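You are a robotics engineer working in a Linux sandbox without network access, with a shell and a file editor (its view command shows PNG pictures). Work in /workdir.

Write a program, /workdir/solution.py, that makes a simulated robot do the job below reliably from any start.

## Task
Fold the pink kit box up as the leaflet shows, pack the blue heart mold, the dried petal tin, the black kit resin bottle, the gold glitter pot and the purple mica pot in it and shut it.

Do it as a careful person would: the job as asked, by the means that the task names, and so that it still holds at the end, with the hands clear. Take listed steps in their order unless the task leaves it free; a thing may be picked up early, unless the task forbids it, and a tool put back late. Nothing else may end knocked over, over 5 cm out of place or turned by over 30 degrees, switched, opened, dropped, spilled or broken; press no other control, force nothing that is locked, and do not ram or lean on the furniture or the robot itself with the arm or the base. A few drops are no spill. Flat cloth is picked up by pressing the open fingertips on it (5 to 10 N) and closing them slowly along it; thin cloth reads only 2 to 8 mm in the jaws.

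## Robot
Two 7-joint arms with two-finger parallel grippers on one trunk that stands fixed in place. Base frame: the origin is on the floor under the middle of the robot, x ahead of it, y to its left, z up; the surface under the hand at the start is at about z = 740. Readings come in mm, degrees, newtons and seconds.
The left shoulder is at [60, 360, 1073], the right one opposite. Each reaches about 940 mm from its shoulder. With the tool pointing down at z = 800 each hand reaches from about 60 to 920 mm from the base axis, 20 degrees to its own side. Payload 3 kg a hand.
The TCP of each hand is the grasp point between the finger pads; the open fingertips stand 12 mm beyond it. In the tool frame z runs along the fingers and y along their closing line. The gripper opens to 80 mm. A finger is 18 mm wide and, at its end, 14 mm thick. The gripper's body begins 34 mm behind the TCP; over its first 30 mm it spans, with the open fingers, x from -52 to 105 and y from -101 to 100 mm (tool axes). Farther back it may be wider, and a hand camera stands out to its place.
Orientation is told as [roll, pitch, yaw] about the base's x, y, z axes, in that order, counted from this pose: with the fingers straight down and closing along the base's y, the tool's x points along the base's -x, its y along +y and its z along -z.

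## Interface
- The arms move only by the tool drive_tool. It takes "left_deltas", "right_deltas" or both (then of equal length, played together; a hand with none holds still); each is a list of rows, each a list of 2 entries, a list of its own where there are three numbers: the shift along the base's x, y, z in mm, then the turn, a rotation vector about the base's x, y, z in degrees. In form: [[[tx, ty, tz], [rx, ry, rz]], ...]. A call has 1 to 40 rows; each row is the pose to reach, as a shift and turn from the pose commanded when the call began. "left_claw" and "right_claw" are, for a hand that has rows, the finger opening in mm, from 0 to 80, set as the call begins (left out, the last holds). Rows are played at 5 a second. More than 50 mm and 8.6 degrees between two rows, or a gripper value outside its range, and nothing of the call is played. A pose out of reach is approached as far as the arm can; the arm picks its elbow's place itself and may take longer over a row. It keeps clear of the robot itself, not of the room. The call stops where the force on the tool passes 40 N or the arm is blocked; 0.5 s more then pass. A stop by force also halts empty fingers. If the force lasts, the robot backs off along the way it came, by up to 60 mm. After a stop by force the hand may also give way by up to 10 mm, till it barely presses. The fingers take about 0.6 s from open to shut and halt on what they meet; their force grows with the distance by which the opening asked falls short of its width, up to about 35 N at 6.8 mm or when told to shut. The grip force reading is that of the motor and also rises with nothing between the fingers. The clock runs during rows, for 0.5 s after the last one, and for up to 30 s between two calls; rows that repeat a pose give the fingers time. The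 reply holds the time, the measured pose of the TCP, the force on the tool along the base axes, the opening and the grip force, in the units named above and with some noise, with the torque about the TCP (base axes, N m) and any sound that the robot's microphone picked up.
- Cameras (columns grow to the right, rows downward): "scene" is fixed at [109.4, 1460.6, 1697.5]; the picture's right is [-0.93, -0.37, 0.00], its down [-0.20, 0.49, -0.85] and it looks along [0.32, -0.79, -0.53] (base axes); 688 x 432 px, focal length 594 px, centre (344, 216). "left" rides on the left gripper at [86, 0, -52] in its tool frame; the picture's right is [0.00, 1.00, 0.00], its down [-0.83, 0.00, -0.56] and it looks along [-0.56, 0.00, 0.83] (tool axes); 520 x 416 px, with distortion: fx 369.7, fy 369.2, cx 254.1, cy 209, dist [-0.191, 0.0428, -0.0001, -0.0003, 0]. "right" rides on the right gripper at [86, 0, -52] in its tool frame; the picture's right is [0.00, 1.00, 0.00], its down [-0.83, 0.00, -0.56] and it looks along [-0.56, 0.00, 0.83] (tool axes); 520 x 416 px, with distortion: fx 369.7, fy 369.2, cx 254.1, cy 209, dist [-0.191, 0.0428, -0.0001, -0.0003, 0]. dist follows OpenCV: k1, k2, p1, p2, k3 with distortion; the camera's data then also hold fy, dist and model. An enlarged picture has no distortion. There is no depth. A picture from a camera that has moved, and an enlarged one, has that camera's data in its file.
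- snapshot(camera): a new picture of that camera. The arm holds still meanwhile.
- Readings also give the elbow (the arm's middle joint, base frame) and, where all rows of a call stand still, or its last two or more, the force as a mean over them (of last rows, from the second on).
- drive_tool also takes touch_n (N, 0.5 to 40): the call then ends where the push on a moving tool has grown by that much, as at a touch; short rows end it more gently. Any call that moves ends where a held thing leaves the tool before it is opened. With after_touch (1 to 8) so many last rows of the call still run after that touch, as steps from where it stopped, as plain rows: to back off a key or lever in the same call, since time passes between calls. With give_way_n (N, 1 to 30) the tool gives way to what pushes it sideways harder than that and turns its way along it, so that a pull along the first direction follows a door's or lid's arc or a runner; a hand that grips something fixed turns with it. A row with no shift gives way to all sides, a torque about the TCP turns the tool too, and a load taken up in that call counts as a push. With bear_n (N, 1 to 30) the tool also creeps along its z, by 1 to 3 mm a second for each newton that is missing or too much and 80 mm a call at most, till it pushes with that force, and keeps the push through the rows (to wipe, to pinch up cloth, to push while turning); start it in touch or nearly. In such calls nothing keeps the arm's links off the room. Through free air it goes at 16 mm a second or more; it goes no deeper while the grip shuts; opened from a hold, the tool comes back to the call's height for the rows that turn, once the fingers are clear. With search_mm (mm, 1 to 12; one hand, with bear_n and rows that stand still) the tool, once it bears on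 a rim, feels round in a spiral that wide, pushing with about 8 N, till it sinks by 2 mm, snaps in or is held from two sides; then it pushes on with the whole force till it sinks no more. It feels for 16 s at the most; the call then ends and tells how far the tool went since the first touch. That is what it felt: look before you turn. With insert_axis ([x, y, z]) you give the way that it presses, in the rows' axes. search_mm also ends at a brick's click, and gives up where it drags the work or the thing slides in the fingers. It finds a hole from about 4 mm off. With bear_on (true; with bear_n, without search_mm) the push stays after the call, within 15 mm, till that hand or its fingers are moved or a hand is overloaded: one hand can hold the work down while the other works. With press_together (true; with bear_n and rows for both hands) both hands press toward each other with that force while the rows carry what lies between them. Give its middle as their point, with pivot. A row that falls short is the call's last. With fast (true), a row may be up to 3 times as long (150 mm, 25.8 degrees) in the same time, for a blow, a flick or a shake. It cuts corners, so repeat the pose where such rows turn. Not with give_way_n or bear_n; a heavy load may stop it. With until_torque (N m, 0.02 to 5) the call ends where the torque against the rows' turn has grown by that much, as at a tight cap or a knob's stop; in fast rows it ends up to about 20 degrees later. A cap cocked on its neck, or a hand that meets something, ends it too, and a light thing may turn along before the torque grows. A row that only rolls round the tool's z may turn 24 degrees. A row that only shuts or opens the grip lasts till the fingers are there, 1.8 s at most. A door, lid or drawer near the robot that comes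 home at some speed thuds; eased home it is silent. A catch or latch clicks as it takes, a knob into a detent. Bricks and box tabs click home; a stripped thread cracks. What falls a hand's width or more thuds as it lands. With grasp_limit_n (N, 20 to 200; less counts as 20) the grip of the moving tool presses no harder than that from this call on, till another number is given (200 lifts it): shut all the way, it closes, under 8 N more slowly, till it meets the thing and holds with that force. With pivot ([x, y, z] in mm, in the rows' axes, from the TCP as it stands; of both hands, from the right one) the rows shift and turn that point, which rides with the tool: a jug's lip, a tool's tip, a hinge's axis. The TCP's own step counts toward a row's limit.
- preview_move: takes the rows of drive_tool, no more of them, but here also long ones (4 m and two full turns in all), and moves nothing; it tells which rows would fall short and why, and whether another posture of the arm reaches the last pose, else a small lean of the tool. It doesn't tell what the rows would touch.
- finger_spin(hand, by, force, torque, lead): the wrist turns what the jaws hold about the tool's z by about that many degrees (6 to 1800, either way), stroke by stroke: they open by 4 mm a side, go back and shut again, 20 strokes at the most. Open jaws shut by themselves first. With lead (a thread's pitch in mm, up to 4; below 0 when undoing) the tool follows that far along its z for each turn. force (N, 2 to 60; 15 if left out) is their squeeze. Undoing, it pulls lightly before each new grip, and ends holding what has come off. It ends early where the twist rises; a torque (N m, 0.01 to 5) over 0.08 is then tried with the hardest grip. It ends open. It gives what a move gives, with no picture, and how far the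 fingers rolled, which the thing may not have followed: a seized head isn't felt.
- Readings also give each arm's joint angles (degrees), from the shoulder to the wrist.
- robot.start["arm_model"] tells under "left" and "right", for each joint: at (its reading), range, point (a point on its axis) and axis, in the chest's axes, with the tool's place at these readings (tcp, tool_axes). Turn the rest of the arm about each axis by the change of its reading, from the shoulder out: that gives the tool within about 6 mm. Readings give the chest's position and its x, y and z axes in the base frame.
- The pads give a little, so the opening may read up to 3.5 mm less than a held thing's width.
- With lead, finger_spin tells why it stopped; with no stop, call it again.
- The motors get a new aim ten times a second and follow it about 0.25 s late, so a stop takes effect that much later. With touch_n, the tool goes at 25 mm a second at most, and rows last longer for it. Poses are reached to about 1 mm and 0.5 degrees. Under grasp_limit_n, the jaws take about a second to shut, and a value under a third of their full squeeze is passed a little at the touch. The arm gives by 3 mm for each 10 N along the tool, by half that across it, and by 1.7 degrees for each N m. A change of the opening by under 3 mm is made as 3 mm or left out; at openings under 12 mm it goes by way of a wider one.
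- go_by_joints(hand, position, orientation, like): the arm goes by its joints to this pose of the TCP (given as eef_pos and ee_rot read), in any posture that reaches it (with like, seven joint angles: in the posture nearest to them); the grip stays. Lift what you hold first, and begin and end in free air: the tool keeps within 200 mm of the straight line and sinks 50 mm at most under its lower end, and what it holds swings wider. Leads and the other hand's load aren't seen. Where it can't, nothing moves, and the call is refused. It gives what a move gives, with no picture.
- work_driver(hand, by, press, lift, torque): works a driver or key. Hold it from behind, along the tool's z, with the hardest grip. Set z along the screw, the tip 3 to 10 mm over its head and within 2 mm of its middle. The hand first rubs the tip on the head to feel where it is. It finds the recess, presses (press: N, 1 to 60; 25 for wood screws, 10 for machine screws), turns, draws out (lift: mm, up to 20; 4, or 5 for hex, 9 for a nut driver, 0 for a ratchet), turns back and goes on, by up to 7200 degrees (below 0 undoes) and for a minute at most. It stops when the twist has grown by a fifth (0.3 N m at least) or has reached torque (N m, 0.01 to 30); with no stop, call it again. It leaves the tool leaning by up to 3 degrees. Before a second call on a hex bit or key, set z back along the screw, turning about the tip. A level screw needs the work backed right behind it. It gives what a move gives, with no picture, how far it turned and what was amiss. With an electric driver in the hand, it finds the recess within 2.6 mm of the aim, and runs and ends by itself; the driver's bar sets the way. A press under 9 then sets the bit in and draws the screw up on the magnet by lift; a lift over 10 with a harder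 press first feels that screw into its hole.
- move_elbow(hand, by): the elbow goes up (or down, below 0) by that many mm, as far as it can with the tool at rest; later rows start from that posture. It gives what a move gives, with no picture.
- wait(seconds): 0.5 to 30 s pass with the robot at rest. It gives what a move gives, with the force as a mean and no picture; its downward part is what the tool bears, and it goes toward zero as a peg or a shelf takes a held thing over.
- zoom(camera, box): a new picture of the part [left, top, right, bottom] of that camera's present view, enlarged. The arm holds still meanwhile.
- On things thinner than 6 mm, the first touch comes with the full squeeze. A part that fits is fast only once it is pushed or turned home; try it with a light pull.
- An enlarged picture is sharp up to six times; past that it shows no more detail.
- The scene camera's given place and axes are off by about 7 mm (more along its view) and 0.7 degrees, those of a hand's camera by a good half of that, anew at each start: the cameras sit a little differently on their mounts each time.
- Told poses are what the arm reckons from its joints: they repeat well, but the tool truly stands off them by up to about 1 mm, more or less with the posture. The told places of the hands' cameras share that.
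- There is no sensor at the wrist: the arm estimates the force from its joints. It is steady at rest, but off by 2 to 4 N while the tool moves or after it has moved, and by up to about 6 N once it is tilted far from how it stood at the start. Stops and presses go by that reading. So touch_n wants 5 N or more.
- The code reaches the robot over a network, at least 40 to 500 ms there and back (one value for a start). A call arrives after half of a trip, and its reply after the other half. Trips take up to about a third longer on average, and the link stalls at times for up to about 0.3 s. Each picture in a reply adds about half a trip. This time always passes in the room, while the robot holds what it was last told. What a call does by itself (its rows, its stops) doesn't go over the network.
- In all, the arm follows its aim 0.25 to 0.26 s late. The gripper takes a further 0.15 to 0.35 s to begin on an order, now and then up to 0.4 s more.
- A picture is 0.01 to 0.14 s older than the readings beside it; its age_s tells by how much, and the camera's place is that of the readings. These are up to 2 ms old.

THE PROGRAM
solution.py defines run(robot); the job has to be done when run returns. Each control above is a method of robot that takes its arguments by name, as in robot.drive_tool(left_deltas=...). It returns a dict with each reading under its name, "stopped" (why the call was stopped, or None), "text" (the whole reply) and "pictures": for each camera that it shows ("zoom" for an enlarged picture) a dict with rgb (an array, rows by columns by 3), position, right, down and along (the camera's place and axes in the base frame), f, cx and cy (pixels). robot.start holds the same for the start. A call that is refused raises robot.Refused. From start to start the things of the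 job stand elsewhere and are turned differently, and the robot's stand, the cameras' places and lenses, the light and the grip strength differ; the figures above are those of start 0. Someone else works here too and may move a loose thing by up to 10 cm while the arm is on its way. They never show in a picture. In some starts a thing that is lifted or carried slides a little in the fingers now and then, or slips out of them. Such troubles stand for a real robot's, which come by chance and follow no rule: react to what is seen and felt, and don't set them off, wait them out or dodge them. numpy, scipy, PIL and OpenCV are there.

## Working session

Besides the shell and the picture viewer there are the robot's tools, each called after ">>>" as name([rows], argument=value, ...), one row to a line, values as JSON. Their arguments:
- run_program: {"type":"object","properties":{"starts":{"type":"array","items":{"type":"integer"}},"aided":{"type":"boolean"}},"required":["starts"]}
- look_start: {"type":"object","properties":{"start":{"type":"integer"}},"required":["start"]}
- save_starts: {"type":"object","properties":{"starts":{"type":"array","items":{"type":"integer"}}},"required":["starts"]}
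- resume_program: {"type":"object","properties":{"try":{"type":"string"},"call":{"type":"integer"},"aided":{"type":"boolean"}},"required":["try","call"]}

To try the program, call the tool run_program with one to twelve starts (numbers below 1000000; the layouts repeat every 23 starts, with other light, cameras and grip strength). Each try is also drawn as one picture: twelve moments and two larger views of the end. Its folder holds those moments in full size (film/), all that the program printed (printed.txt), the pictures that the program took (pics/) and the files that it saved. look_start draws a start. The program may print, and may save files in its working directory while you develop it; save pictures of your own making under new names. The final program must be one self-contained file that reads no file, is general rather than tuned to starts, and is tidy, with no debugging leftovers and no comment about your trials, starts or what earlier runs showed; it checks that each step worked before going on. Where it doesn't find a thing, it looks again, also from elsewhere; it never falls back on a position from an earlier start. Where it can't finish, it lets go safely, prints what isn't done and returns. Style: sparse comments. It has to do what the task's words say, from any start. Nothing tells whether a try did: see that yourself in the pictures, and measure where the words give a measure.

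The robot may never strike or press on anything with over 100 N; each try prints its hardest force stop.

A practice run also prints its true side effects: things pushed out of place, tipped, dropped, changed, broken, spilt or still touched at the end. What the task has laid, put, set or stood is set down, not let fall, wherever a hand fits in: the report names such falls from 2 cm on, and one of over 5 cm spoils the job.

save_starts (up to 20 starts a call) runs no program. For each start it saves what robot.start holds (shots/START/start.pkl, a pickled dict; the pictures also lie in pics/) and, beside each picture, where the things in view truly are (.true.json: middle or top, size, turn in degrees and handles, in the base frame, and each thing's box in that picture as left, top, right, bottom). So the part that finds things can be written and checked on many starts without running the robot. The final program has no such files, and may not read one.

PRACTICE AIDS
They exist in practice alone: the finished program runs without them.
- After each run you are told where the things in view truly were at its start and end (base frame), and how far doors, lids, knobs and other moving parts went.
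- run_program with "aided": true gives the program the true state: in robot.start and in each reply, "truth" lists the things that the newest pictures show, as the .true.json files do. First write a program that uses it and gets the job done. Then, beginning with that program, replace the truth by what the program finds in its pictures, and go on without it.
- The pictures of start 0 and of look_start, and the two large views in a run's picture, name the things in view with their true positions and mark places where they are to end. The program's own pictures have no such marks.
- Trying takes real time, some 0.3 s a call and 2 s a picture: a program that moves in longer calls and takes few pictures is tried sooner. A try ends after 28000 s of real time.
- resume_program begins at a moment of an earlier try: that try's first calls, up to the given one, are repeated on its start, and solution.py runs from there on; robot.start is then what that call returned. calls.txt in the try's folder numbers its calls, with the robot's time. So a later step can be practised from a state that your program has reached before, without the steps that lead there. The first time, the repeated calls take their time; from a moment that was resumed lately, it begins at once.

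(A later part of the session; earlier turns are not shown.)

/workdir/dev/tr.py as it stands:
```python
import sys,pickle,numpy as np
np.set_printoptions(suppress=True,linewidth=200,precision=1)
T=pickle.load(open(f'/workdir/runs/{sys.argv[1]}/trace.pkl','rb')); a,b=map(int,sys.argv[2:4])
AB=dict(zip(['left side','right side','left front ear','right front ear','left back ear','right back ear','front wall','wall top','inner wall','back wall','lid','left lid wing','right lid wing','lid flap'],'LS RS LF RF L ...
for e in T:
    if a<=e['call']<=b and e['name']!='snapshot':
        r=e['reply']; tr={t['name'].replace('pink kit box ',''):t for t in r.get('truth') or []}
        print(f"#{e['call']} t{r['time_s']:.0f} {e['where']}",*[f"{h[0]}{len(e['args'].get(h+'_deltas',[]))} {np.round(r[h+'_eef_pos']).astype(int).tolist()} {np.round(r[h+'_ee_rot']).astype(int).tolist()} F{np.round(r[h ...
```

>>> run_program(starts=[46,32,16,77,78,79,80,82,83,86], aided=true)

```text
start 46: the program ran to its end; ended at 678 s after 276 calls; force stops 0; side effects: none; picture: runs/066_start46/film.png
truly, at the start (base frame, mm): pink kit box middle [615.0, 173.0, 741.0], turned 0.0 degrees; blue heart mold middle [748.0, -193.0, 757.0], turned -93.0 degrees; pink kit box inside top [614.0, 175.0, 743.0], turned 0.0 degrees; dried petal tin middle [618.0, -197.0, 757.0], turned -85.0 degrees; black kit resin bottle middle [740.0, -108.0, 758.0], turned -84.0 degrees; gold glitter pot middle [650.0, -111.0, 759.0], turned -78.0 degrees; purple mica pot middle [566.0, -120.0, 759.0], turned -96.0 degrees; pink kit box back wall middle [614.0, 286.0, 741.0], turned to -0.0 degrees (shut 90.0, open 0.0); pink kit box left back ear middle [496.0, 285.0, 741.0], turned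 to 0.0 degrees (shut 90.0, open 0.0); pink kit box left side middle [496.0, 173.0, 741.0], turned to -0.0 degrees (shut 90.0, open 0.0); pink kit box lid middle [614.0, 394.0, 741.0], turned to 0.0 degrees (shut 90.0, open 0.0); pink kit box right back ear middle [732.0, 286.0, 741.0], turned to 0.0 degrees (shut 90.0, open 0.0); pink kit box left lid wing middle [506.0, 397.0, 741.0], turned to 0.0 degrees (shut 90.0, open 0.0); pink kit box right side middle [733.0, 173.0, 741.0], turned to 0.0 degrees (shut 90.0, open 0.0); kit goods board middle [657.0, -153.0, 744.0], turned -88.0 degrees; pink kit box right lid wing middle [721.0, 398.0, 741.0], turned to 0.0 degrees (shut 90.0, open 0.0)
truly, at the end (base frame, mm): pink kit box middle [606.0, 85.0, 741.0], turned -8.0 degrees; pink kit box wall top middle [595.0, 2.0, 795.0], turned to 86.4 degrees (shut 90.0, open 0.0); pink kit box front wall middle [595.0, -2.0, 768.0], turned to 89.5 degrees (shut 90.0, open 0.0); pink kit box lid flap middle [596.0, 10.0, 773.0], turned to 87.4 degrees (shut 90.0, open 0.0); pink kit box inner wall middle [595.0, 6.0, 769.0], turned to 92.8 degrees (shut 90.0, open 0.0); pink kit box back wall middle [617.0, 172.0, 768.0], turned to 87.6 degrees (shut 90.0, open 0.0); pink kit box left lid wing middle [522.0, 99.0, 774.0], turned to 95.1 degrees (shut 90.0, open 0.0); pink kit box left side middle [515.0, 97.0, 768.0], turned to 89.3 degrees (shut 90.0, open 0.0); pink kit box lid middle [607.0, 92.0, 795.0], turned to 92.3 degrees (shut 90.0, open 0.0); kit goods board middle [657.0, -153.0, 744.0], turned -88.0 degrees; pink kit box right side middle [697.0, 73.0, 768.0], turned to 89.3 degrees (shut 90.0, open 0.0)
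truly, parts that move: pink kit box back wall turns from 90 (shut) to 0 (open) degrees: -0 at the start, -0.7 to 90.5 on the way, 87.6 at the end; pink kit box left back ear turns from 90 (shut) to 0 (open) degrees: 0 at the start, -74.5 to 171.8 on the way, 89.6 at the end; pink kit box left side turns from 90 (shut) to 0 (open) degrees: -0 at the start, -0 to 159.9 on the way, 89.3 at the end; pink kit box lid turns from 90 (shut) to 0 (open) degrees: 0 at the start, -0.8 to 92.3 on the way, 92.3 at the end; pink kit box right back ear turns from 90 (shut) to 0 (open) degrees: 0 at the start, -73.7 to 171.1 on the way, 89.6 at the end; pink kit box left lid wing turns from 90 (shut) to 0 (open) degrees: 0 at the start, 0 to 172 on the way, 95.1 at the end; pink kit box right side turns from 90 (shut) to 0 (open) degrees: 0 at the start, 0 to 159.5 on the way, 89.3 at the end; pink kit box right lid wing turns from 90 (shut) to 0 (open) degrees: 0 at the start, 0 to 172 on the way, 95.9 at the end

start 32: the program ran to its end; ended at 674 s after 284 calls; force stops 0; side effects: none; picture: runs/066_start32/film.png
truly, at the start (base frame, mm): pink kit box middle [670.0, 193.0, 741.0], turned 31.0 degrees; blue heart mold middle [800.0, -147.0, 757.0], turned -68.0 degrees; pink kit box inside top [669.0, 195.0, 743.0], turned 31.0 degrees; dried petal tin middle [685.0, -206.0, 757.0], turned -60.0 degrees; black kit resin bottle middle [757.0, -74.0, 758.0], turned -59.0 degrees; gold glitter pot middle [677.0, -115.0, 759.0], turned -53.0 degrees; purple mica pot middle [604.0, -159.0, 759.0], turned -71.0 degrees; pink kit box left back ear middle [511.0, 229.0, 741.0], turned to 0.0 degrees (shut 90.0, open 0.0); pink kit box left side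 middle [569.0, 133.0, 741.0], turned to 0.0 degrees (shut 90.0, open 0.0); pink kit box back wall middle [612.0, 291.0, 741.0], turned to -0.0 degrees (shut 90.0, open 0.0); kit goods board middle [700.0, -150.0, 744.0], turned -63.0 degrees; pink kit box left lid wing middle [463.0, 331.0, 741.0], turned to 0.0 degrees (shut 90.0, open 0.0); pink kit box lid middle [557.0, 383.0, 741.0], turned to -0.0 degrees (shut 90.0, open 0.0); pink kit box left front ear middle [627.0, 36.0, 741.0], turned to -0.0 degrees (shut 90.0, open 0.0); pink kit box front wall middle [728.0, 96.0, 741.0], turned to -0.0 degrees (shut 90.0, open 0.0); pink kit box right back ear middle [714.0, 350.0, 741.0], turned to 0.0 degrees (shut 90.0, open 0.0)
truly, at the end (base frame, mm): pink kit box middle [607.0, 85.0, 741.0], turned -9.0 degrees; pink kit box wall top middle [594.0, 2.0, 795.0], turned to 89.2 degrees (shut 90.0, open 0.0); pink kit box front wall middle [594.0, -1.0, 768.0], turned to 89.5 degrees (shut 90.0, open 0.0); pink kit box inner wall middle [595.0, 6.0, 768.0], turned to 90.1 degrees (shut 90.0, open 0.0); pink kit box lid flap middle [595.0, 10.0, 770.0], turned to 86.7 degrees (shut 90.0, open 0.0); pink kit box back wall middle [620.0, 171.0, 768.0], turned to 87.7 degrees (shut 90.0, open 0.0); pink kit box left lid wing middle [523.0, 101.0, 773.0], turned to 94.3 degrees (shut 90.0, open 0.0); pink kit box left side middle [516.0, 99.0, 768.0], turned to 89.4 degrees (shut 90.0, open 0.0); pink kit box lid middle [608.0, 92.0, 793.0], turned to 93.1 degrees (shut 90.0, open 0.0); kit goods board middle [700.0, -150.0, 744.0], turned -63.0 degrees; pink kit box right side middle [697.0, 71.0, 768.0], turned to 89.5 degrees (shut 90.0, open 0.0)
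truly, parts that move: pink kit box left back ear turns from 90 (shut) to 0 (open) degrees: 0 at the start, -72.2 to 172 on the way, 89.6 at the end; pink kit box left side turns from 90 (shut) to 0 (open) degrees: 0 at the start, 0 to 159.3 on the way, 89.4 at the end; pink kit box back wall turns from 90 (shut) to 0 (open) degrees: -0 at the start, -0.5 to 90.5 on the way, 87.7 at the end; pink kit box left lid wing turns from 90 (shut) to 0 (open) degrees: 0 at the start, 0 to 172 on the way, 94.3 at the end; pink kit box lid turns from 90 (shut) to 0 (open) degrees: -0 at the start, -0.8 to 93.1 on the way, 93.1 at the end; pink kit box left front ear turns from 90 (shut) to 0 (open) degrees: -0 at the start, -72.3 to 158.1 on the way, 89.6 at the end; pink kit box front wall turns from 90 (shut) to 0 (open) degrees: -0 at the start, -0 to 90.5 on the way, 89.5 at the end; pink kit box right back ear turns from 90 (shut) to 0 (open) degrees: 0 at the start, -72.7 to 171.4 on the way, 89.5 at the end

start 16: the program ran to its end; ended at 754 s after 306 calls; force stops 0; side effects: none; picture: runs/066_start16/film.png
truly, at the start (base frame, mm): pink kit box middle [609.0, 185.0, 741.0], turned 7.0 degrees; blue heart mold middle [736.0, -196.0, 757.0], turned -101.0 degrees; pink kit box inside top [609.0, 187.0, 743.0], turned 7.0 degrees; dried petal tin middle [607.0, -182.0, 757.0], turned -93.0 degrees; black kit resin bottle middle [740.0, -111.0, 758.0], turned -92.0 degrees; gold glitter pot middle [651.0, -101.0, 759.0], turned -86.0 degrees; purple mica pot middle [566.0, -98.0, 759.0], turned -104.0 degrees; pink kit box left side middle [491.0, 172.0, 741.0], turned to -0.0 degrees (shut 90.0, open 0.0); pink kit box left back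 ear middle [479.0, 283.0, 741.0], turned to 0.0 degrees (shut 90.0, open 0.0); pink kit box back wall middle [596.0, 298.0, 741.0], turned to -0.0 degrees (shut 90.0, open 0.0); kit goods board middle [651.0, -144.0, 744.0], turned -96.0 degrees; pink kit box left front ear middle [505.0, 60.0, 741.0], turned to -0.0 degrees (shut 90.0, open 0.0); pink kit box front wall middle [622.0, 73.0, 741.0], turned to -0.0 degrees (shut 90.0, open 0.0); pink kit box wall top middle [625.0, 43.0, 741.0], turned to -0.0 degrees (shut 90.0, open 0.0); pink kit box right side middle [726.0, 199.0, 741.0], turned to 0.0 degrees (shut 90.0, open 0.0); pink kit box left lid wing middle [476.0, 396.0, 741.0], turned to 0.0 degrees (shut 90.0, open 0.0)
truly, at the end (base frame, mm): pink kit box middle [613.0, 86.0, 741.0], turned -6.0 degrees; pink kit box wall top middle [604.0, 3.0, 795.0], turned to 75.0 degrees (shut 90.0, open 0.0); pink kit box front wall middle [604.0, 0.0, 768.0], turned to 89.7 degrees (shut 90.0, open 0.0); pink kit box inner wall middle [605.0, 7.0, 770.0], turned to 104.0 degrees (shut 90.0, open 0.0); pink kit box lid flap middle [605.0, 11.0, 772.0], turned to 87.3 degrees (shut 90.0, open 0.0); pink kit box back wall middle [621.0, 173.0, 768.0], turned to 87.8 degrees (shut 90.0, open 0.0); pink kit box left lid wing middle [528.0, 98.0, 774.0], turned to 94.7 degrees (shut 90.0, open 0.0); pink kit box left side middle [521.0, 95.0, 768.0], turned to 89.3 degrees (shut 90.0, open 0.0); pink kit box lid middle [613.0, 93.0, 794.0], turned to 92.5 degrees (shut 90.0, open 0.0); kit goods board middle [651.0, -144.0, 744.0], turned -96.0 degrees; pink kit box right side middle [704.0, 77.0, 768.0], turned to 89.3 degrees (shut 90.0, open 0.0)
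truly, parts that move: pink kit box left side turns from 90 (shut) to 0 (open) degrees: -0 at the start, -0 to 159.4 on the way, 89.3 at the end; pink kit box left back ear turns from 90 (shut) to 0 (open) degrees: 0 at the start, -72.8 to 171.3 on the way, 89.8 at the end; pink kit box back wall turns from 90 (shut) to 0 (open) degrees: -0 at the start, -0.5 to 90.5 on the way, 87.8 at the end; pink kit box left front ear turns from 90 (shut) to 0 (open) degrees: -0 at the start, -72.8 to 156.9 on the way, 89.6 at the end; pink kit box front wall turns from 90 (shut) to 0 (open) degrees: -0 at the start, -0 to 90.6 on the way, 89.7 at the end; pink kit box wall top turns from 90 (shut) to 0 (open) degrees: -0 at the start, -0 to 84.8 on the way, 75 at the end; pink kit box right side turns from 90 (shut) to 0 (open) degrees: 0 at the start, 0 to 159.8 on the way, 89.3 at the end; pink kit box left lid wing turns from 90 (shut) to 0 (open) degrees: 0 at the start, 0 to 172 on the way, 94.7 at the end

start 77: the program ran to its end; ended at 711 s after 279 calls; force stops 0; side effects: none; picture: runs/066_start77/film.png
truly, at the start (base frame, mm): pink kit box middle [652.0, 160.0, 741.0], turned -31.0 degrees; blue heart mold middle [786.0, -189.0, 757.0], turned -89.0 degrees; pink kit box inside top [653.0, 162.0, 743.0], turned -31.0 degrees; dried petal tin middle [657.0, -202.0, 757.0], turned -81.0 degrees; black kit resin bottle middle [772.0, -105.0, 758.0], turned -80.0 degrees; gold glitter pot middle [682.0, -114.0, 759.0], turned -74.0 degrees; purple mica pot middle [599.0, -129.0, 759.0], turned -92.0 degrees; pink kit box left side middle [551.0, 222.0, 741.0], turned to 0.0 degrees (shut 90.0, open 0.0); pink kit box left front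 ear middle [493.0, 126.0, 741.0], turned to -0.0 degrees (shut 90.0, open 0.0); pink kit box front wall middle [593.0, 64.0, 741.0], turned to -0.0 degrees (shut 90.0, open 0.0); pink kit box wall top middle [578.0, 38.0, 741.0], turned to -0.0 degrees (shut 90.0, open 0.0); pink kit box left back ear middle [610.0, 318.0, 741.0], turned to 0.0 degrees (shut 90.0, open 0.0); pink kit box inner wall middle [562.0, 13.0, 741.0], turned to -0.0 degrees (shut 90.0, open 0.0); pink kit box back wall middle [711.0, 257.0, 741.0], turned to -0.0 degrees (shut 90.0, open 0.0); kit goods board middle [692.0, -156.0, 744.0], turned -84.0 degrees; pink kit box right side middle [753.0, 99.0, 741.0], turned to 0.0 degrees (shut 90.0, open 0.0)
truly, at the end (base frame, mm): pink kit box middle [609.0, 84.0, 741.0], turned -7.0 degrees; pink kit box wall top middle [598.0, 1.0, 795.0], turned to 88.7 degrees (shut 90.0, open 0.0); pink kit box front wall middle [597.0, -2.0, 768.0], turned to 89.5 degrees (shut 90.0, open 0.0); pink kit box lid flap middle [599.0, 9.0, 771.0], turned to 86.9 degrees (shut 90.0, open 0.0); pink kit box inner wall middle [598.0, 5.0, 769.0], turned to 90.5 degrees (shut 90.0, open 0.0); pink kit box back wall middle [620.0, 171.0, 768.0], turned to 87.7 degrees (shut 90.0, open 0.0); pink kit box left lid wing middle [525.0, 99.0, 773.0], turned to 95.6 degrees (shut 90.0, open 0.0); pink kit box left side middle [518.0, 96.0, 768.0], turned to 89.7 degrees (shut 90.0, open 0.0); pink kit box lid middle [610.0, 91.0, 794.0], turned to 92.9 degrees (shut 90.0, open 0.0); kit goods board middle [692.0, -156.0, 744.0], turned -84.0 degrees; pink kit box right side middle [699.0, 72.0, 768.0], turned to 89.7 degrees (shut 90.0, open 0.0); kit box leaflet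 middle [1018.0, 238.0, 873.0], turned -99.0 degrees
truly, parts that move: pink kit box left side turns from 90 (shut) to 0 (open) degrees: 0 at the start, 0 to 160.2 on the way, 89.7 at the end; pink kit box left front ear turns from 90 (shut) to 0 (open) degrees: -0 at the start, -75.8 to 156.8 on the way, 89.6 at the end; pink kit box front wall turns from 90 (shut) to 0 (open) degrees: -0 at the start, -0 to 90.5 on the way, 89.5 at the end; pink kit box wall top turns from 90 (shut) to 0 (open) degrees: -0 at the start, -0 to 130.7 on the way, 88.7 at the end; pink kit box left back ear turns from 90 (shut) to 0 (open) degrees: 0 at the start, -75.8 to 171.6 on the way, 89.5 at the end; pink kit box inner wall turns from 90 (shut) to 0 (open) degrees: -0 at the start, -0 to 108.9 on the way, 90.5 at the end; pink kit box back wall turns from 90 (shut) to 0 (open) degrees: -0 at the start, -0.3 to 90.5 on the way, 87.7 at the end; pink kit box right side turns from 90 (shut) to 0 (open) degrees: 0 at the start, 0 to 159.8 on the way, 89.7 at the end

start 78: the program ran to its end; ended at 706 s after 298 calls; force stops 0; side effects: none; picture: runs/066_start78/film.png
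truly, at the start (base frame, mm): pink kit box middle [670.0, 193.0, 741.0], turned 31.0 degrees; blue heart mold middle [800.0, -147.0, 757.0], turned -68.0 degrees; pink kit box inside top [669.0, 195.0, 743.0], turned 31.0 degrees; dried petal tin middle [685.0, -206.0, 757.0], turned -60.0 degrees; black kit resin bottle middle [757.0, -74.0, 758.0], turned -59.0 degrees; gold glitter pot middle [677.0, -115.0, 759.0], turned -53.0 degrees; purple mica pot middle [604.0, -159.0, 759.0], turned -71.0 degrees; pink kit box back wall middle [612.0, 291.0, 741.0], turned to -0.0 degrees (shut 90.0, open 0.0); pink kit box left back ear middle [511.0, 229.0, 741.0], turned to 0.0 degrees (shut 90.0, open 0.0); kit goods board middle [700.0, -150.0, 744.0], turned -63.0 degrees; pink kit box left side middle [569.0, 133.0, 741.0], turned to 0.0 degrees (shut 90.0, open 0.0); pink kit box lid middle [557.0, 383.0, 741.0], turned to -0.0 degrees (shut 90.0, open 0.0); pink kit box right back ear middle [714.0, 350.0, 741.0], turned to 0.0 degrees (shut 90.0, open 0.0); pink kit box left lid wing middle [463.0, 331.0, 741.0], turned to 0.0 degrees (shut 90.0, open 0.0); pink kit box right side middle [772.0, 254.0, 741.0], turned to -0.0 degrees (shut 90.0, open 0.0); pink kit box right lid wing middle [648.0, 441.0, 741.0], turned to 0.0 degrees (shut 90.0, open 0.0)
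truly, at the end (base frame, mm): pink kit box middle [608.0, 78.0, 741.0], turned -7.0 degrees; pink kit box wall top middle [599.0, -5.0, 795.0], turned to 87.7 degrees (shut 90.0, open 0.0); pink kit box lid flap middle [600.0, 3.0, 773.0], turned to 87.6 degrees (shut 90.0, open 0.0); pink kit box front wall middle [598.0, -8.0, 768.0], turned to 89.5 degrees (shut 90.0, open 0.0); pink kit box inner wall middle [599.0, -1.0, 769.0], turned to 91.5 degrees (shut 90.0, open 0.0); pink kit box back wall middle [618.0, 165.0, 768.0], turned to 87.6 degrees (shut 90.0, open 0.0); pink kit box left lid wing middle [524.0, 91.0, 774.0], turned to 94.0 degrees (shut 90.0, open 0.0); pink kit box left side middle [517.0, 89.0, 768.0], turned to 89.2 degrees (shut 90.0, open 0.0); pink kit box lid middle [609.0, 85.0, 795.0], turned to 92.1 degrees (shut 90.0, open 0.0); pink kit box right lid wing middle [693.0, 72.0, 774.0], turned to 95.0 degrees (shut 90.0, open 0.0); kit goods board middle [700.0, -150.0, 744.0], turned -63.0 degrees; pink kit box right side middle [700.0, 68.0, 768.0], turned to 89.2 degrees (shut 90.0, open 0.0)
truly, parts that move: pink kit box back wall turns from 90 (shut) to 0 (open) degrees: -0 at the start, -0.9 to 90.5 on the way, 87.6 at the end; pink kit box left back ear turns from 90 (shut) to 0 (open) degrees: 0 at the start, -68 to 171.8 on the way, 89.5 at the end; pink kit box left side turns from 90 (shut) to 0 (open) degrees: 0 at the start, 0 to 157.9 on the way, 89.2 at the end; pink kit box lid turns from 90 (shut) to 0 (open) degrees: -0 at the start, -0.9 to 92.1 on the way, 92.1 at the end; pink kit box right back ear turns from 90 (shut) to 0 (open) degrees: 0 at the start, -70.9 to 169.9 on the way, 89.5 at the end; pink kit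 box left lid wing turns from 90 (shut) to 0 (open) degrees: 0 at the start, 0 to 172 on the way, 94 at the end; pink kit box right side turns from 90 (shut) to 0 (open) degrees: -0 at the start, -0 to 158.9 on the way, 89.2 at the end; pink kit box right lid wing turns from 90 (shut) to 0 (open) degrees: 0 at the start, 0 to 172 on the way, 95 at the end

start 79: the program ran to its end; ended at 650 s after 279 calls; force stops 0; side effects: none; picture: runs/066_start79/film.png
truly, at the start (base frame, mm): pink kit box middle [637.0, 213.0, 741.0], turned 0.0 degrees; blue heart mold middle [782.0, -201.0, 757.0], turned -103.0 degrees; pink kit box inside top [637.0, 215.0, 743.0], turned 0.0 degrees; dried petal tin middle [654.0, -182.0, 757.0], turned -95.0 degrees; black kit resin bottle middle [790.0, -116.0, 758.0], turned -94.0 degrees; gold glitter pot middle [701.0, -103.0, 759.0], turned -88.0 degrees; purple mica pot middle [616.0, -97.0, 759.0], turned -106.0 degrees; pink kit box back wall middle [637.0, 327.0, 741.0], turned to -0.0 degrees (shut 90.0, open 0.0); pink kit box left back ear middle [519.0, 326.0, 741.0], turned to 0.0 degrees (shut 90.0, open 0.0); pink kit box left side middle [519.0, 214.0, 741.0], turned to 0.0 degrees (shut 90.0, open 0.0); pink kit box lid middle [637.0, 435.0, 741.0], turned to 0.0 degrees (shut 90.0, open 0.0); pink kit box left lid wing middle [530.0, 438.0, 741.0], turned to 0.0 degrees (shut 90.0, open 0.0); pink kit box right back ear middle [755.0, 326.0, 741.0], turned to 0.0 degrees (shut 90.0, open 0.0); pink kit box right side middle [755.0, 213.0, 741.0], turned to 0.0 degrees (shut 90.0, open 0.0); pink kit box front wall middle [637.0, 100.0, 741.0], turned to -0.0 degrees (shut 90.0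, open 0.0); pink kit box left front ear middle [519.0, 101.0, 741.0], turned to -0.0 degrees (shut 90.0, open 0.0)
truly, at the end (base frame, mm): pink kit box middle [609.0, 84.0, 741.0], turned -7.0 degrees; pink kit box wall top middle [599.0, 1.0, 795.0], turned to 90.4 degrees (shut 90.0, open 0.0); pink kit box front wall middle [599.0, -2.0, 768.0], turned to 89.5 degrees (shut 90.0, open 0.0); pink kit box inner wall middle [600.0, 5.0, 768.0], turned to 88.8 degrees (shut 90.0, open 0.0); pink kit box lid flap middle [600.0, 10.0, 770.0], turned to 86.6 degrees (shut 90.0, open 0.0); pink kit box back wall middle [620.0, 171.0, 768.0], turned to 87.7 degrees (shut 90.0, open 0.0); pink kit box left lid wing middle [525.0, 98.0, 773.0], turned to 94.2 degrees (shut 90.0, open 0.0); pink kit box left side middle [518.0, 95.0, 768.0], turned to 89.4 degrees (shut 90.0, open 0.0); pink kit box lid middle [610.0, 91.0, 793.0], turned to 93.2 degrees (shut 90.0, open 0.0); kit goods board middle [700.0, -146.0, 744.0], turned -98.0 degrees; pink kit box right lid wing middle [694.0, 78.0, 773.0], turned to 95.2 degrees (shut 90.0, open 0.0); pink kit box right side middle [700.0, 73.0, 768.0], turned to 89.5 degrees (shut 90.0, open 0.0)
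truly, parts that move: pink kit box back wall turns from 90 (shut) to 0 (open) degrees: -0 at the start, -0.8 to 90.5 on the way, 87.7 at the end; pink kit box left back ear turns from 90 (shut) to 0 (open) degrees: 0 at the start, -73 to 171.6 on the way, 89.5 at the end; pink kit box left side turns from 90 (shut) to 0 (open) degrees: 0 at the start, 0 to 159.5 on the way, 89.4 at the end; pink kit box lid turns from 90 (shut) to 0 (open) degrees: 0 at the start, -0.8 to 93.2 on the way, 93.2 at the end; pink kit box left lid wing turns from 90 (shut) to 0 (open) degrees: 0 at the start, 0 to 172 on the way, 94.2 at the end; pink kit box right back ear turns from 90 (shut) to 0 (open) degrees: 0 at the start, -73.1 to 172 on the way, 89.5 at the end; pink kit box right side turns from 90 (shut) to 0 (open) degrees: 0 at the start, 0 to 159.5 on the way, 89.5 at the end; pink kit box front wall turns from 90 (shut) to 0 (open) degrees: -0 at the start, -0 to 90.5 on the way, 89.5 at the end

start 80: the program ran to its end; ended at 621 s after 270 calls; force stops 0; side effects: none; picture: runs/066_start80/film.png
truly, at the start (base frame, mm): pink kit box middle [636.0, 217.0, 741.0], turned 12.0 degrees; blue heart mold middle [779.0, -188.0, 757.0], turned -93.0 degrees; pink kit box inside top [636.0, 219.0, 743.0], turned 12.0 degrees; dried petal tin middle [649.0, -194.0, 757.0], turned -85.0 degrees; black kit resin bottle middle [771.0, -103.0, 758.0], turned -84.0 degrees; gold glitter pot middle [681.0, -107.0, 759.0], turned -78.0 degrees; purple mica pot middle [596.0, -117.0, 759.0], turned -96.0 degrees; kit goods board middle [688.0, -149.0, 744.0], turned -88.0 degrees; pink kit box back wall middle [612.0, 328.0, 741.0], turned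 to -0.0 degrees (shut 90.0, open 0.0); pink kit box right side middle [752.0, 242.0, 741.0], turned to 0.0 degrees (shut 90.0, open 0.0); pink kit box right back ear middle [728.0, 352.0, 741.0], turned to 0.0 degrees (shut 90.0, open 0.0); pink kit box left side middle [520.0, 192.0, 741.0], turned to 0.0 degrees (shut 90.0, open 0.0); pink kit box front wall middle [660.0, 106.0, 741.0], turned to -0.0 degrees (shut 90.0, open 0.0); pink kit box left back ear middle [497.0, 302.0, 741.0], turned to 0.0 degrees (shut 90.0, open 0.0); pink kit box right front ear middle [775.0, 132.0, 741.0], turned to -0.0 degrees (shut 90.0, open 0.0); pink kit box wall top middle [666.0, 77.0, 741.0], turned to -0.0 degrees (shut 90.0, open 0.0)
truly, at the end (base frame, mm): pink kit box middle [608.0, 86.0, 741.0], turned -8.0 degrees; pink kit box wall top middle [597.0, 3.0, 795.0], turned to 87.6 degrees (shut 90.0, open 0.0); pink kit box front wall middle [596.0, -1.0, 768.0], turned to 89.5 degrees (shut 90.0, open 0.0); pink kit box lid flap middle [598.0, 11.0, 771.0], turned to 87.5 degrees (shut 90.0, open 0.0); pink kit box inner wall middle [597.0, 7.0, 769.0], turned to 91.7 degrees (shut 90.0, open 0.0); pink kit box back wall middle [619.0, 172.0, 768.0], turned to 88.1 degrees (shut 90.0, open 0.0); pink kit box left lid wing middle [523.0, 100.0, 773.0], turned to 93.5 degrees (shut 90.0, open 0.0); pink kit box left side middle [517.0, 98.0, 768.0], turned to 89.3 degrees (shut 90.0, open 0.0); pink kit box lid middle [609.0, 92.0, 794.0], turned to 92.3 degrees (shut 90.0, open 0.0); kit goods board middle [688.0, -149.0, 744.0], turned -88.0 degrees; pink kit box right side middle [699.0, 73.0, 768.0], turned to 89.4 degrees (shut 90.0, open 0.0); kit box leaflet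 middle [1001.0, 208.0, 873.0], turned -75.0 degrees
truly, parts that move: pink kit box back wall turns from 90 (shut) to 0 (open) degrees: -0 at the start, -0.4 to 90.5 on the way, 88.1 at the end; pink kit box right side turns from 90 (shut) to 0 (open) degrees: 0 at the start, 0 to 159.6 on the way, 89.4 at the end; pink kit box right back ear turns from 90 (shut) to 0 (open) degrees: 0 at the start, -73.6 to 170.6 on the way, 89.5 at the end; pink kit box left side turns from 90 (shut) to 0 (open) degrees: 0 at the start, 0 to 158.9 on the way, 89.3 at the end; pink kit box front wall turns from 90 (shut) to 0 (open) degrees: -0 at the start, -0 to 90.5 on the way, 89.5 at the end; pink kit box left back ear turns from 90 (shut) to 0 (open) degrees: 0 at the start, -71 to 171.8 on the way, 89.5 at the end; pink kit box right front ear turns from 90 (shut) to 0 (open) degrees: -0 at the start, -73.6 to 156 on the way, 89.6 at the end; pink kit box wall top turns from 90 (shut) to 0 (open) degrees: -0 at the start, -0 to 132.7 on the way, 87.6 at the end

start 82: the program ran to its end; ended at 738 s after 347 calls; force stops 0; side effects: none; picture: runs/066_start82/film.png
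truly, at the start (base frame, mm): pink kit box middle [593.0, 173.0, 741.0], turned 4.0 degrees; blue heart mold middle [779.0, -196.0, 757.0], turned -93.0 degrees; pink kit box inside top [593.0, 175.0, 743.0], turned 4.0 degrees; dried petal tin middle [649.0, -200.0, 757.0], turned -85.0 degrees; black kit resin bottle middle [772.0, -111.0, 758.0], turned -84.0 degrees; gold glitter pot middle [682.0, -114.0, 759.0], turned -78.0 degrees; purple mica pot middle [597.0, -123.0, 759.0], turned -96.0 degrees; pink kit box left back ear middle [467.0, 276.0, 741.0], turned to 0.0 degrees (shut 90.0, open 0.0); pink kit box left side middle [476.0, 164.0, 741.0], turned to -0.0 degrees (shut 90.0, open 0.0); pink kit box back wall middle [585.0, 286.0, 741.0], turned to -0.0 degrees (shut 90.0, open 0.0); pink kit box left lid wing middle [469.0, 389.0, 741.0], turned to 0.0 degrees (shut 90.0, open 0.0); pink kit box lid middle [576.0, 394.0, 741.0], turned to 0.0 degrees (shut 90.0, open 0.0); kit goods board middle [688.0, -156.0, 744.0], turned -88.0 degrees; pink kit box left front ear middle [484.0, 52.0, 741.0], turned to -0.0 degrees (shut 90.0, open 0.0); pink kit box right back ear middle [702.0, 294.0, 741.0], turned to 0.0 degrees (shut 90.0, open 0.0); pink kit box front wall middle [602.0, 60.0, 741.0], turned to -0.0 degrees (shut 90.0, open 0.0)
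truly, at the end (base frame, mm): pink kit box middle [606.0, 83.0, 741.0], turned -8.0 degrees; purple mica pot middle [583.0, -30.0, 751.0], turned 91.0 degrees; pink kit box wall top middle [595.0, 0.0, 795.0], turned to 89.0 degrees (shut 90.0, open 0.0); pink kit box lid flap middle [596.0, 9.0, 773.0], turned to 87.4 degrees (shut 90.0, open 0.0); pink kit box front wall middle [594.0, -3.0, 768.0], turned to 89.5 degrees (shut 90.0, open 0.0); pink kit box inner wall middle [595.0, 4.0, 769.0], turned to 90.2 degrees (shut 90.0, open 0.0); pink kit box back wall middle [617.0, 170.0, 768.0], turned to 87.6 degrees (shut 90.0, open 0.0); pink kit box left lid wing middle [521.0, 98.0, 774.0], turned to 93.8 degrees (shut 90.0, open 0.0); pink kit box lid middle [607.0, 90.0, 795.0], turned to 92.3 degrees (shut 90.0, open 0.0); pink kit box left side middle [515.0, 95.0, 768.0], turned to 89.3 degrees (shut 90.0, open 0.0); kit goods board middle [688.0, -156.0, 744.0], turned -88.0 degrees; pink kit box right lid wing middle [691.0, 75.0, 774.0], turned to 94.9 degrees (shut 90.0, open 0.0); pink kit box right side middle [697.0, 71.0, 768.0], turned to 89.3 degrees (shut 90.0, open 0.0)
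truly, parts that move: pink kit box left back ear turns from 90 (shut) to 0 (open) degrees: 0 at the start, -73.3 to 172 on the way, 89.5 at the end; pink kit box left side turns from 90 (shut) to 0 (open) degrees: -0 at the start, -0 to 159.6 on the way, 89.3 at the end; pink kit box back wall turns from 90 (shut) to 0 (open) degrees: -0 at the start, -0.9 to 90.5 on the way, 87.6 at the end; pink kit box left lid wing turns from 90 (shut) to 0 (open) degrees: 0 at the start, 0 to 172 on the way, 93.8 at the end; pink kit box lid turns from 90 (shut) to 0 (open) degrees: 0 at the start, -0.9 to 92.3 on the way, 92.3 at the end; pink kit box left front ear turns from 90 (shut) to 0 (open) degrees: -0 at the start, -73.4 to 155.6 on the way, 89.6 at the end; pink kit box right back ear turns from 90 (shut) to 0 (open) degrees: 0 at the start, -72 to 170.8 on the way, 89.5 at the end; pink kit box front wall turns from 90 (shut) to 0 (open) degrees: -0 at the start, -0 to 90.5 on the way, 89.5 at the end
Not done: packing the purple mica pot

start 83: the program ran to its end; ended at 725 s after 270 calls; force stops 0; side effects: none; picture: runs/066_start83/film.png
truly, at the start (base frame, mm): pink kit box middle [649.0, 187.0, 741.0], turned 24.0 degrees; blue heart mold middle [779.0, -207.0, 757.0], turned -107.0 degrees; pink kit box inside top [648.0, 189.0, 743.0], turned 24.0 degrees; dried petal tin middle [652.0, -180.0, 757.0], turned -99.0 degrees; black kit resin bottle middle [792.0, -123.0, 758.0], turned -98.0 degrees; gold glitter pot middle [704.0, -104.0, 759.0], turned -92.0 degrees; purple mica pot middle [620.0, -92.0, 759.0], turned -110.0 degrees; pink kit box left side middle [541.0, 138.0, 741.0], turned to 0.0 degrees (shut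 90.0, open 0.0); pink kit box left back ear middle [495.0, 241.0, 741.0], turned to 0.0 degrees (shut 90.0, open 0.0); pink kit box left front ear middle [588.0, 36.0, 741.0], turned to -0.0 degrees (shut 90.0, open 0.0); pink kit box back wall middle [602.0, 290.0, 741.0], turned to -0.0 degrees (shut 90.0, open 0.0); pink kit box left lid wing middle [458.0, 347.0, 741.0], turned to 0.0 degrees (shut 90.0, open 0.0); kit goods board middle [700.0, -146.0, 744.0], turned -102.0 degrees; pink kit box front wall middle [696.0, 84.0, 741.0], turned to -0.0 degrees (shut 90.0, open 0.0); pink kit box lid middle [557.0, 389.0, 741.0], turned to -0.0 degrees (shut 90.0, open 0.0); pink kit box wall top middle [708.0, 57.0, 741.0], turned to -0.0 degrees (shut 90.0, open 0.0)
truly, at the end (base frame, mm): pink kit box middle [609.0, 80.0, 741.0], turned -7.0 degrees; pink kit box wall top middle [598.0, -3.0, 795.0], turned to 88.5 degrees (shut 90.0, open 0.0); pink kit box front wall middle [598.0, -6.0, 768.0], turned to 89.5 degrees (shut 90.0, open 0.0); pink kit box lid flap middle [599.0, 5.0, 771.0], turned to 87.3 degrees (shut 90.0, open 0.0); pink kit box inner wall middle [598.0, 1.0, 769.0], turned to 90.8 degrees (shut 90.0, open 0.0); pink kit box back wall middle [620.0, 167.0, 768.0], turned to 87.9 degrees (shut 90.0, open 0.0); pink kit box left lid wing middle [525.0, 95.0, 773.0], turned to 95.5 degrees (shut 90.0, open 0.0); pink kit box left side middle [518.0, 92.0, 768.0], turned to 89.3 degrees (shut 90.0, open 0.0); pink kit box lid middle [610.0, 87.0, 794.0], turned to 92.5 degrees (shut 90.0, open 0.0); kit goods board middle [700.0, -146.0, 744.0], turned -102.0 degrees; pink kit box right lid wing middle [693.0, 72.0, 773.0], turned to 96.3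 degrees (shut 90.0, open 0.0); pink kit box right side middle [700.0, 68.0, 768.0], turned to 89.3 degrees (shut 90.0, open 0.0); kit box leaflet middle [998.0, 212.0, 873.0], turned -83.0 degrees
truly, parts that move: pink kit box left side turns from 90 (shut) to 0 (open) degrees: 0 at the start, 0 to 159.3 on the way, 89.3 at the end; pink kit box left back ear turns from 90 (shut) to 0 (open) degrees: 0 at the start, -72.4 to 172 on the way, 89.9 at the end; pink kit box left front ear turns from 90 (shut) to 0 (open) degrees: -0 at the start, -72.5 to 156.7 on the way, 89.6 at the end; pink kit box back wall turns from 90 (shut) to 0 (open) degrees: -0 at the start, -0.3 to 90.5 on the way, 87.9 at the end; pink kit box left lid wing turns from 90 (shut) to 0 (open) degrees: 0 at the start, 0 to 172 on the way, 95.5 at the end; pink kit box front wall turns from 90 (shut) to 0 (open) degrees: -0 at the start, -0 to 90.5 on the way, 89.5 at the end; pink kit box lid turns from 90 (shut) to 0 (open) degrees: -0 at the start, -0.8 to 92.5 on the way, 92.5 at the end; pink kit box wall top turns from 90 (shut) to 0 (open) degrees: -0 at the start, -0 to 134.3 on the way, 88.5 at the end

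start 86: the program ran to its end; ended at 724 s after 297 calls; force stops 0; side effects: none; picture: runs/066_start86/film.png
truly, at the start (base frame, mm): pink kit box middle [624.0, 202.0, 741.0], turned -7.0 degrees; blue heart mold middle [769.0, -185.0, 757.0], turned -95.0 degrees; pink kit box inside top [625.0, 203.0, 743.0], turned -7.0 degrees; dried petal tin middle [639.0, -184.0, 757.0], turned -87.0 degrees; black kit resin bottle middle [764.0, -100.0, 758.0], turned -86.0 degrees; gold glitter pot middle [674.0, -99.0, 759.0], turned -80.0 degrees; purple mica pot middle [589.0, -105.0, 759.0], turned -98.0 degrees; pink kit box left side middle [507.0, 216.0, 741.0], turned to 0.0 degrees (shut 90.0, open 0.0); pink kit box left back ear middle [521.0, 327.0, 741.0], turned to 0.0 degrees (shut 90.0, open 0.0); pink kit box back wall middle [638.0, 314.0, 741.0], turned to -0.0 degrees (shut 90.0, open 0.0); pink kit box left front ear middle [494.0, 104.0, 741.0], turned to -0.0 degrees (shut 90.0, open 0.0); pink kit box front wall middle [611.0, 89.0, 741.0], turned to -0.0 degrees (shut 90.0, open 0.0); kit goods board middle [679.0, -141.0, 744.0], turned -90.0 degrees; pink kit box wall top middle [607.0, 59.0, 741.0], turned to -0.0 degrees (shut 90.0, open 0.0); pink kit box right side middle [742.0, 187.0, 741.0], turned to 0.0 degrees (shut 90.0, open 0.0); pink kit box inner wall middle [604.0, 30.0, 741.0], turned to -0.0 degrees (shut 90.0, open 0.0)
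truly, at the end (base frame, mm): pink kit box middle [607.0, 82.0, 741.0], turned -8.0 degrees; pink kit box wall top middle [596.0, -1.0, 795.0], turned to 76.6 degrees (shut 90.0, open 0.0); pink kit box front wall middle [596.0, -4.0, 768.0], turned to 89.6 degrees (shut 90.0, open 0.0); pink kit box lid flap middle [597.0, 7.0, 772.0], turned to 88.4 degrees (shut 90.0, open 0.0); pink kit box inner wall middle [596.0, 3.0, 770.0], turned to 102.4 degrees (shut 90.0, open 0.0); pink kit box back wall middle [619.0, 168.0, 768.0], turned to 88.6 degrees (shut 90.0, open 0.0); pink kit box left lid wing middle [523.0, 96.0, 774.0], turned to 95.2 degrees (shut 90.0, open 0.0); pink kit box left side middle [516.0, 94.0, 768.0], turned to 89.3 degrees (shut 90.0, open 0.0); pink kit box lid middle [608.0, 88.0, 794.0], turned to 91.6 degrees (shut 90.0, open 0.0); kit goods board middle [679.0, -141.0, 744.0], turned -90.0 degrees; pink kit box right side middle [698.0, 70.0, 768.0], turned to 89.3 degrees (shut 90.0, open 0.0)
truly, parts that move: pink kit box left side turns from 90 (shut) to 0 (open) degrees: 0 at the start, 0 to 159.9 on the way, 89.3 at the end; pink kit box left back ear turns from 90 (shut) to 0 (open) degrees: 0 at the start, -74.4 to 172 on the way, 89.8 at the end; pink kit box back wall turns from 90 (shut) to 0 (open) degrees: -0 at the start, -1 to 90.5 on the way, 88.6 at the end; pink kit box left front ear turns from 90 (shut) to 0 (open) degrees: -0 at the start, -74.4 to 157.1 on the way, 89.6 at the end; pink kit box front wall turns from 90 (shut) to 0 (open) degrees: -0 at the start, -0 to 90.5 on the way, 89.6 at the end; pink kit box wall top turns from 90 (shut) to 0 (open) degrees: -0 at the start, -0 to 86 on the way, 76.6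 at the end; pink kit box right side turns from 90 (shut) to 0 (open) degrees: 0 at the start, 0 to 159.6 on the way, 89.3 at the end; pink kit box inner wall turns from 90 (shut) to 0 (open) degrees: -0 at the start, -0 to 124.4 on the way, 102.4 at the end
```

```bash
cd /workdir; cut -c1-210 runs/066_start82/out.txt | sed -n '17,70p'; python3 dev/tr.py 064_start17 220 240 | cut -c1-170
```

```text
#191 search heart:[778, -196, 748]e1.1/-2 petal:[650, -200, 748]e0.5/0 resin:[770, -112, 748]e2.5/0 glitter:[682, -114, 748]e0.0 mica:[598, -123, 748]e0.5 cpu1
#193   look heart:[780, -196, 748]e0.5/0 cpu0
#195   look heart:[780, -196, 748]e0.7/0 cpu0
#204 t483 into heart:in[34, -29]e2.2/1 box 606,85,-7.9 err -0.2,0.2,0.2 q0.81 j3 -6 1 cpu0
#206   look petal:[649, -200, 748]e0.5/0 cpu0
#208   look petal:[650, -200, 748]e0.7/0 cpu0
#217 t510 into heart:in[34, -29]e1.8/1 petal:in[32, 37]e0.8/-1 box 606,85,-8.0 err -0.8,0.3,0.1 q0.81 j3 -6 2 cpu0
#219   look resin:[770, -112, 748]e1.6/0 cpu0
#221   look resin:[769, -112, 748]e3.2/0 cpu0
#230 t534 into heart:in[34, -29]e2.1/-2 petal:in[32, 37]e0.9/0 resin:in[-32, 2]e0.5/2 box 606,85,-8.1 err -0.5,0.2,-0.0 q0.82 j3 -6 -0 cpu0
#232   look glitter:[682, -114, 748]e0.7 cpu0
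#234   look glitter:[681, -114, 748]e1.0 cpu0
#243 t560 into heart:in[34, -29]e1.0/1 petal:in[32, 37]e0.6/-1 resin:in[-32, 2]e0.5/-1 glitter:in[-34, 47]e1.1 box 606,85,-8.1 err -0.7,0.2,-0.2 q0.82 j3 -6 2 cpu0
#245   look mica:[598, -123, 748]e1.0 cpu0
#247   look mica:[596, -122, 748]e0.7 cpu0
#254 t577 into heart:in[34, -29]e1.0/1 petal:in[32, 37]e0.7/0 resin:in[-32, 2]e0.5/-1 glitter:in[-34, 47]e1.2 box 606,85,-8.0 err -0.7,-0.1,-0.1 q0.76 j3 -6 4 cpu0
   #259 !! withdraw:194<search:729 right hand out of reach, approached as far as the arm can: row 6 (row 6: the arm is stretched; short by 9.0 mm and 0.0 degrees)
#264 search heart:in[34, -29]e1.0/1 petal:in[32, 37]e0.7/0 resin:in[-32, 2]e0.5/-1 glitter:in[-34, 47]e1.2 mica:- cpu4
#266 t596 into heart:in[34, -29]e1.2/1 petal:in[32, 37]e0.5/-1 resin:in[-32, 2]e0.9/2 glitter:in[-33, 47]e1.1 box 606,85,-8.0 err -0.9,0.0,-0.1 q0.76 j3 -6 10 cpu0
   #269 !! withdraw:194<search:729 right hand out of reach, approached as far as the arm can: row 6 (row 6: the arm is stretched; short by 8.0 mm and 0.0 degrees)
#276 search heart:in[34, -29]e1.2/1 petal:in[32, 37]e0.5/-1 resin:in[-32, 2]e0.9/2 glitter:in[-33, 47]e1.1 mica:- cpu4
#278 t615 into heart:in[34, -29]e1.6/-2 petal:in[32, 37]e0.5/0 resin:in[-32, 2]e0.6/-1 glitter:in[-34, 47]e1.0 box 606,86,-8.0 err -0.8,0.1,-0.1 q0.76 j3 -6 10 cpu0
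   #279 !! withdraw:194<search:729 right hand out of reach, approached as far as the arm can: row 5 (row 5: the arm is stretched; short by 24.0 mm and 1.0 degrees)
#288 search heart:in[34, -29]e1.6/-2 petal:in[32, 37]e0.5/0 resin:in[-32, 2]e0.6/-1 glitter:in[-34, 47]e1.0 mica:- cpu5
#290 t634 into heart:in[34, -29]e1.6/-2 petal:in[32, 37]e0.5/0 resin:in[-32, 2]e0.8/2 glitter:in[-33, 47]e1.1 box 606,86,-8.0 err -0.8,0.1,-0.1 q0.77 j3 -6 8 cpu0
   #299 !! withdraw:194<search:729 right hand out of reach, approached as far as the arm can: row 6 (row 6: the arm is stretched; short by 10.0 mm and 0.0 degrees)
#300 search heart:in[34, -29]e1.6/-2 petal:in[32, 37]e0.5/0 resin:in[-32, 2]e0.8/2 glitter:in[-33, 47]e1.1 mica:- cpu5
#302 t653 into heart:in[34, -29]e0.9/1 petal:in[32, 37]e0.7/0 resin:in[-32, 2]e0.4/-1 glitter:in[-34, 47]e1.2 box 606,85,-8.0 err -0.6,-0.1,-0.1 q0.77 j3 -6 7 cpu0
   #309 !! withdraw:194<search:729 right hand out of reach, approached as far as the arm can: row 6 (row 6: the arm is stretched; short by 7.0 mm and 0.0 degrees)
#312 search heart:in[34, -29]e0.9/1 petal:in[32, 37]e0.7/0 resin:in[-32, 2]e0.4/-1 glitter:in[-34, 47]e1.2 mica:- cpu5
#314 t672 into heart:in[34, -29]e1.2/1 petal:in[32, 37]e0.5/-1 resin:in[-32, 2]e0.5/2 glitter:in[-34, 47]e1.0 box 606,86,-8.0 err -0.7,0.1,-0.1 q0.77 j3 -6 7 cpu1
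   #319 !! withdraw:194<search:729 right hand out of reach, approached as far as the arm can: row 6 (row 6: the arm is stretched; short by 8.0 mm and 0.0 degrees)
#324 search heart:in[34, -29]e1.2/1 petal:in[32, 37]e0.5/-1 resin:in[-32, 2]e0.5/2 glitter:in[-34, 47]e1.0 mica:- cpu6
#326 t693 into heart:in[34, -29]e1.1/-1 petal:in[32, 37]e0.5/-1 resin:in[-32, 2]e0.6/2 glitter:in[-34, 47]e1.0 box 606,85,-8.0 err -0.6,0.0,-0.1 q0.76 j3 -6 10 cpu1
#329 t697 pot LID=-6(true -1) box 607,86,-7.7 err 0.1,0.6,0.3 q0.91 j3 2 14 cpu0
#347 gap -0.5 {'BW': 87.6, 'LID': 92.3, 'FL': 87.4}
Not done: packing the purple mica pot
#221 t520 pick:984<pack:1012 r10 [764, -101, 875] [0, 0, 1] F[-1, -1, 0] w54 
#223 t523 pick:984<pack:1012 r5 [763, -100, 819] [0, 0, 4] F[0, -1, 0] w54 
#225 t524 pick:988<pack:1012 r3 [764, -100, 790] [0, 0, 4] F[0, -1, 0] w54 
#226 t526 pick:989<pack:1012 r6 [763, -100, 768] [0, 0, 4] F[0, -1, 0] w54 
#227 t528 grip:172<pick:990 r4 [763, -100, 768] [0, 0, 4] F[0, -1, 0] w29 
#228 t530 set_down:1000<pack:1017 r16 [720, -51, 833] [0, 0, 21] F[0, -1, -2] w22 stopped in row 6 (right hand): the held 
#229 t531 set_down:1000<pack:1020 r5 [763, -101, 832] [0, 0, 4] F[0, -2, -2] w0 
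#230 t535 set_down:1001<pack:1020 r18 [764, -101, 780] [0, 0, 4] F[0, -2, 0] w0 stopped in row 15 (right hand): the forc
#231 t536 lift:187<withdraw:192 r3 [764, -101, 864] [0, 0, 4] F[0, -1, -1] w0 
#232 t539 withdraw:194<look_into_box:700 r11 [572, 90, 941] [0, 12, -8] F[0, -2, 0] w80 
#234 t542 withdraw:194<search:718 r11 [573, -271, 1016] [0, 15, 0] F[-1, -1, 0] w80 
#236 t548 pick:984<pack:1012 r16 [469, -232, 875] [0, 0, 87] F[-1, -1, 1] w54 
#238 t553 withdraw:194<look_into_box:700 r15 [574, 90, 940] [0, 12, -8] F[0, -2, 1] w80 
#240 t556 withdraw:194<search:718 r11 [732, -200, 1016] [0, 15, 0] F[-1, -1, -1] w80 
```

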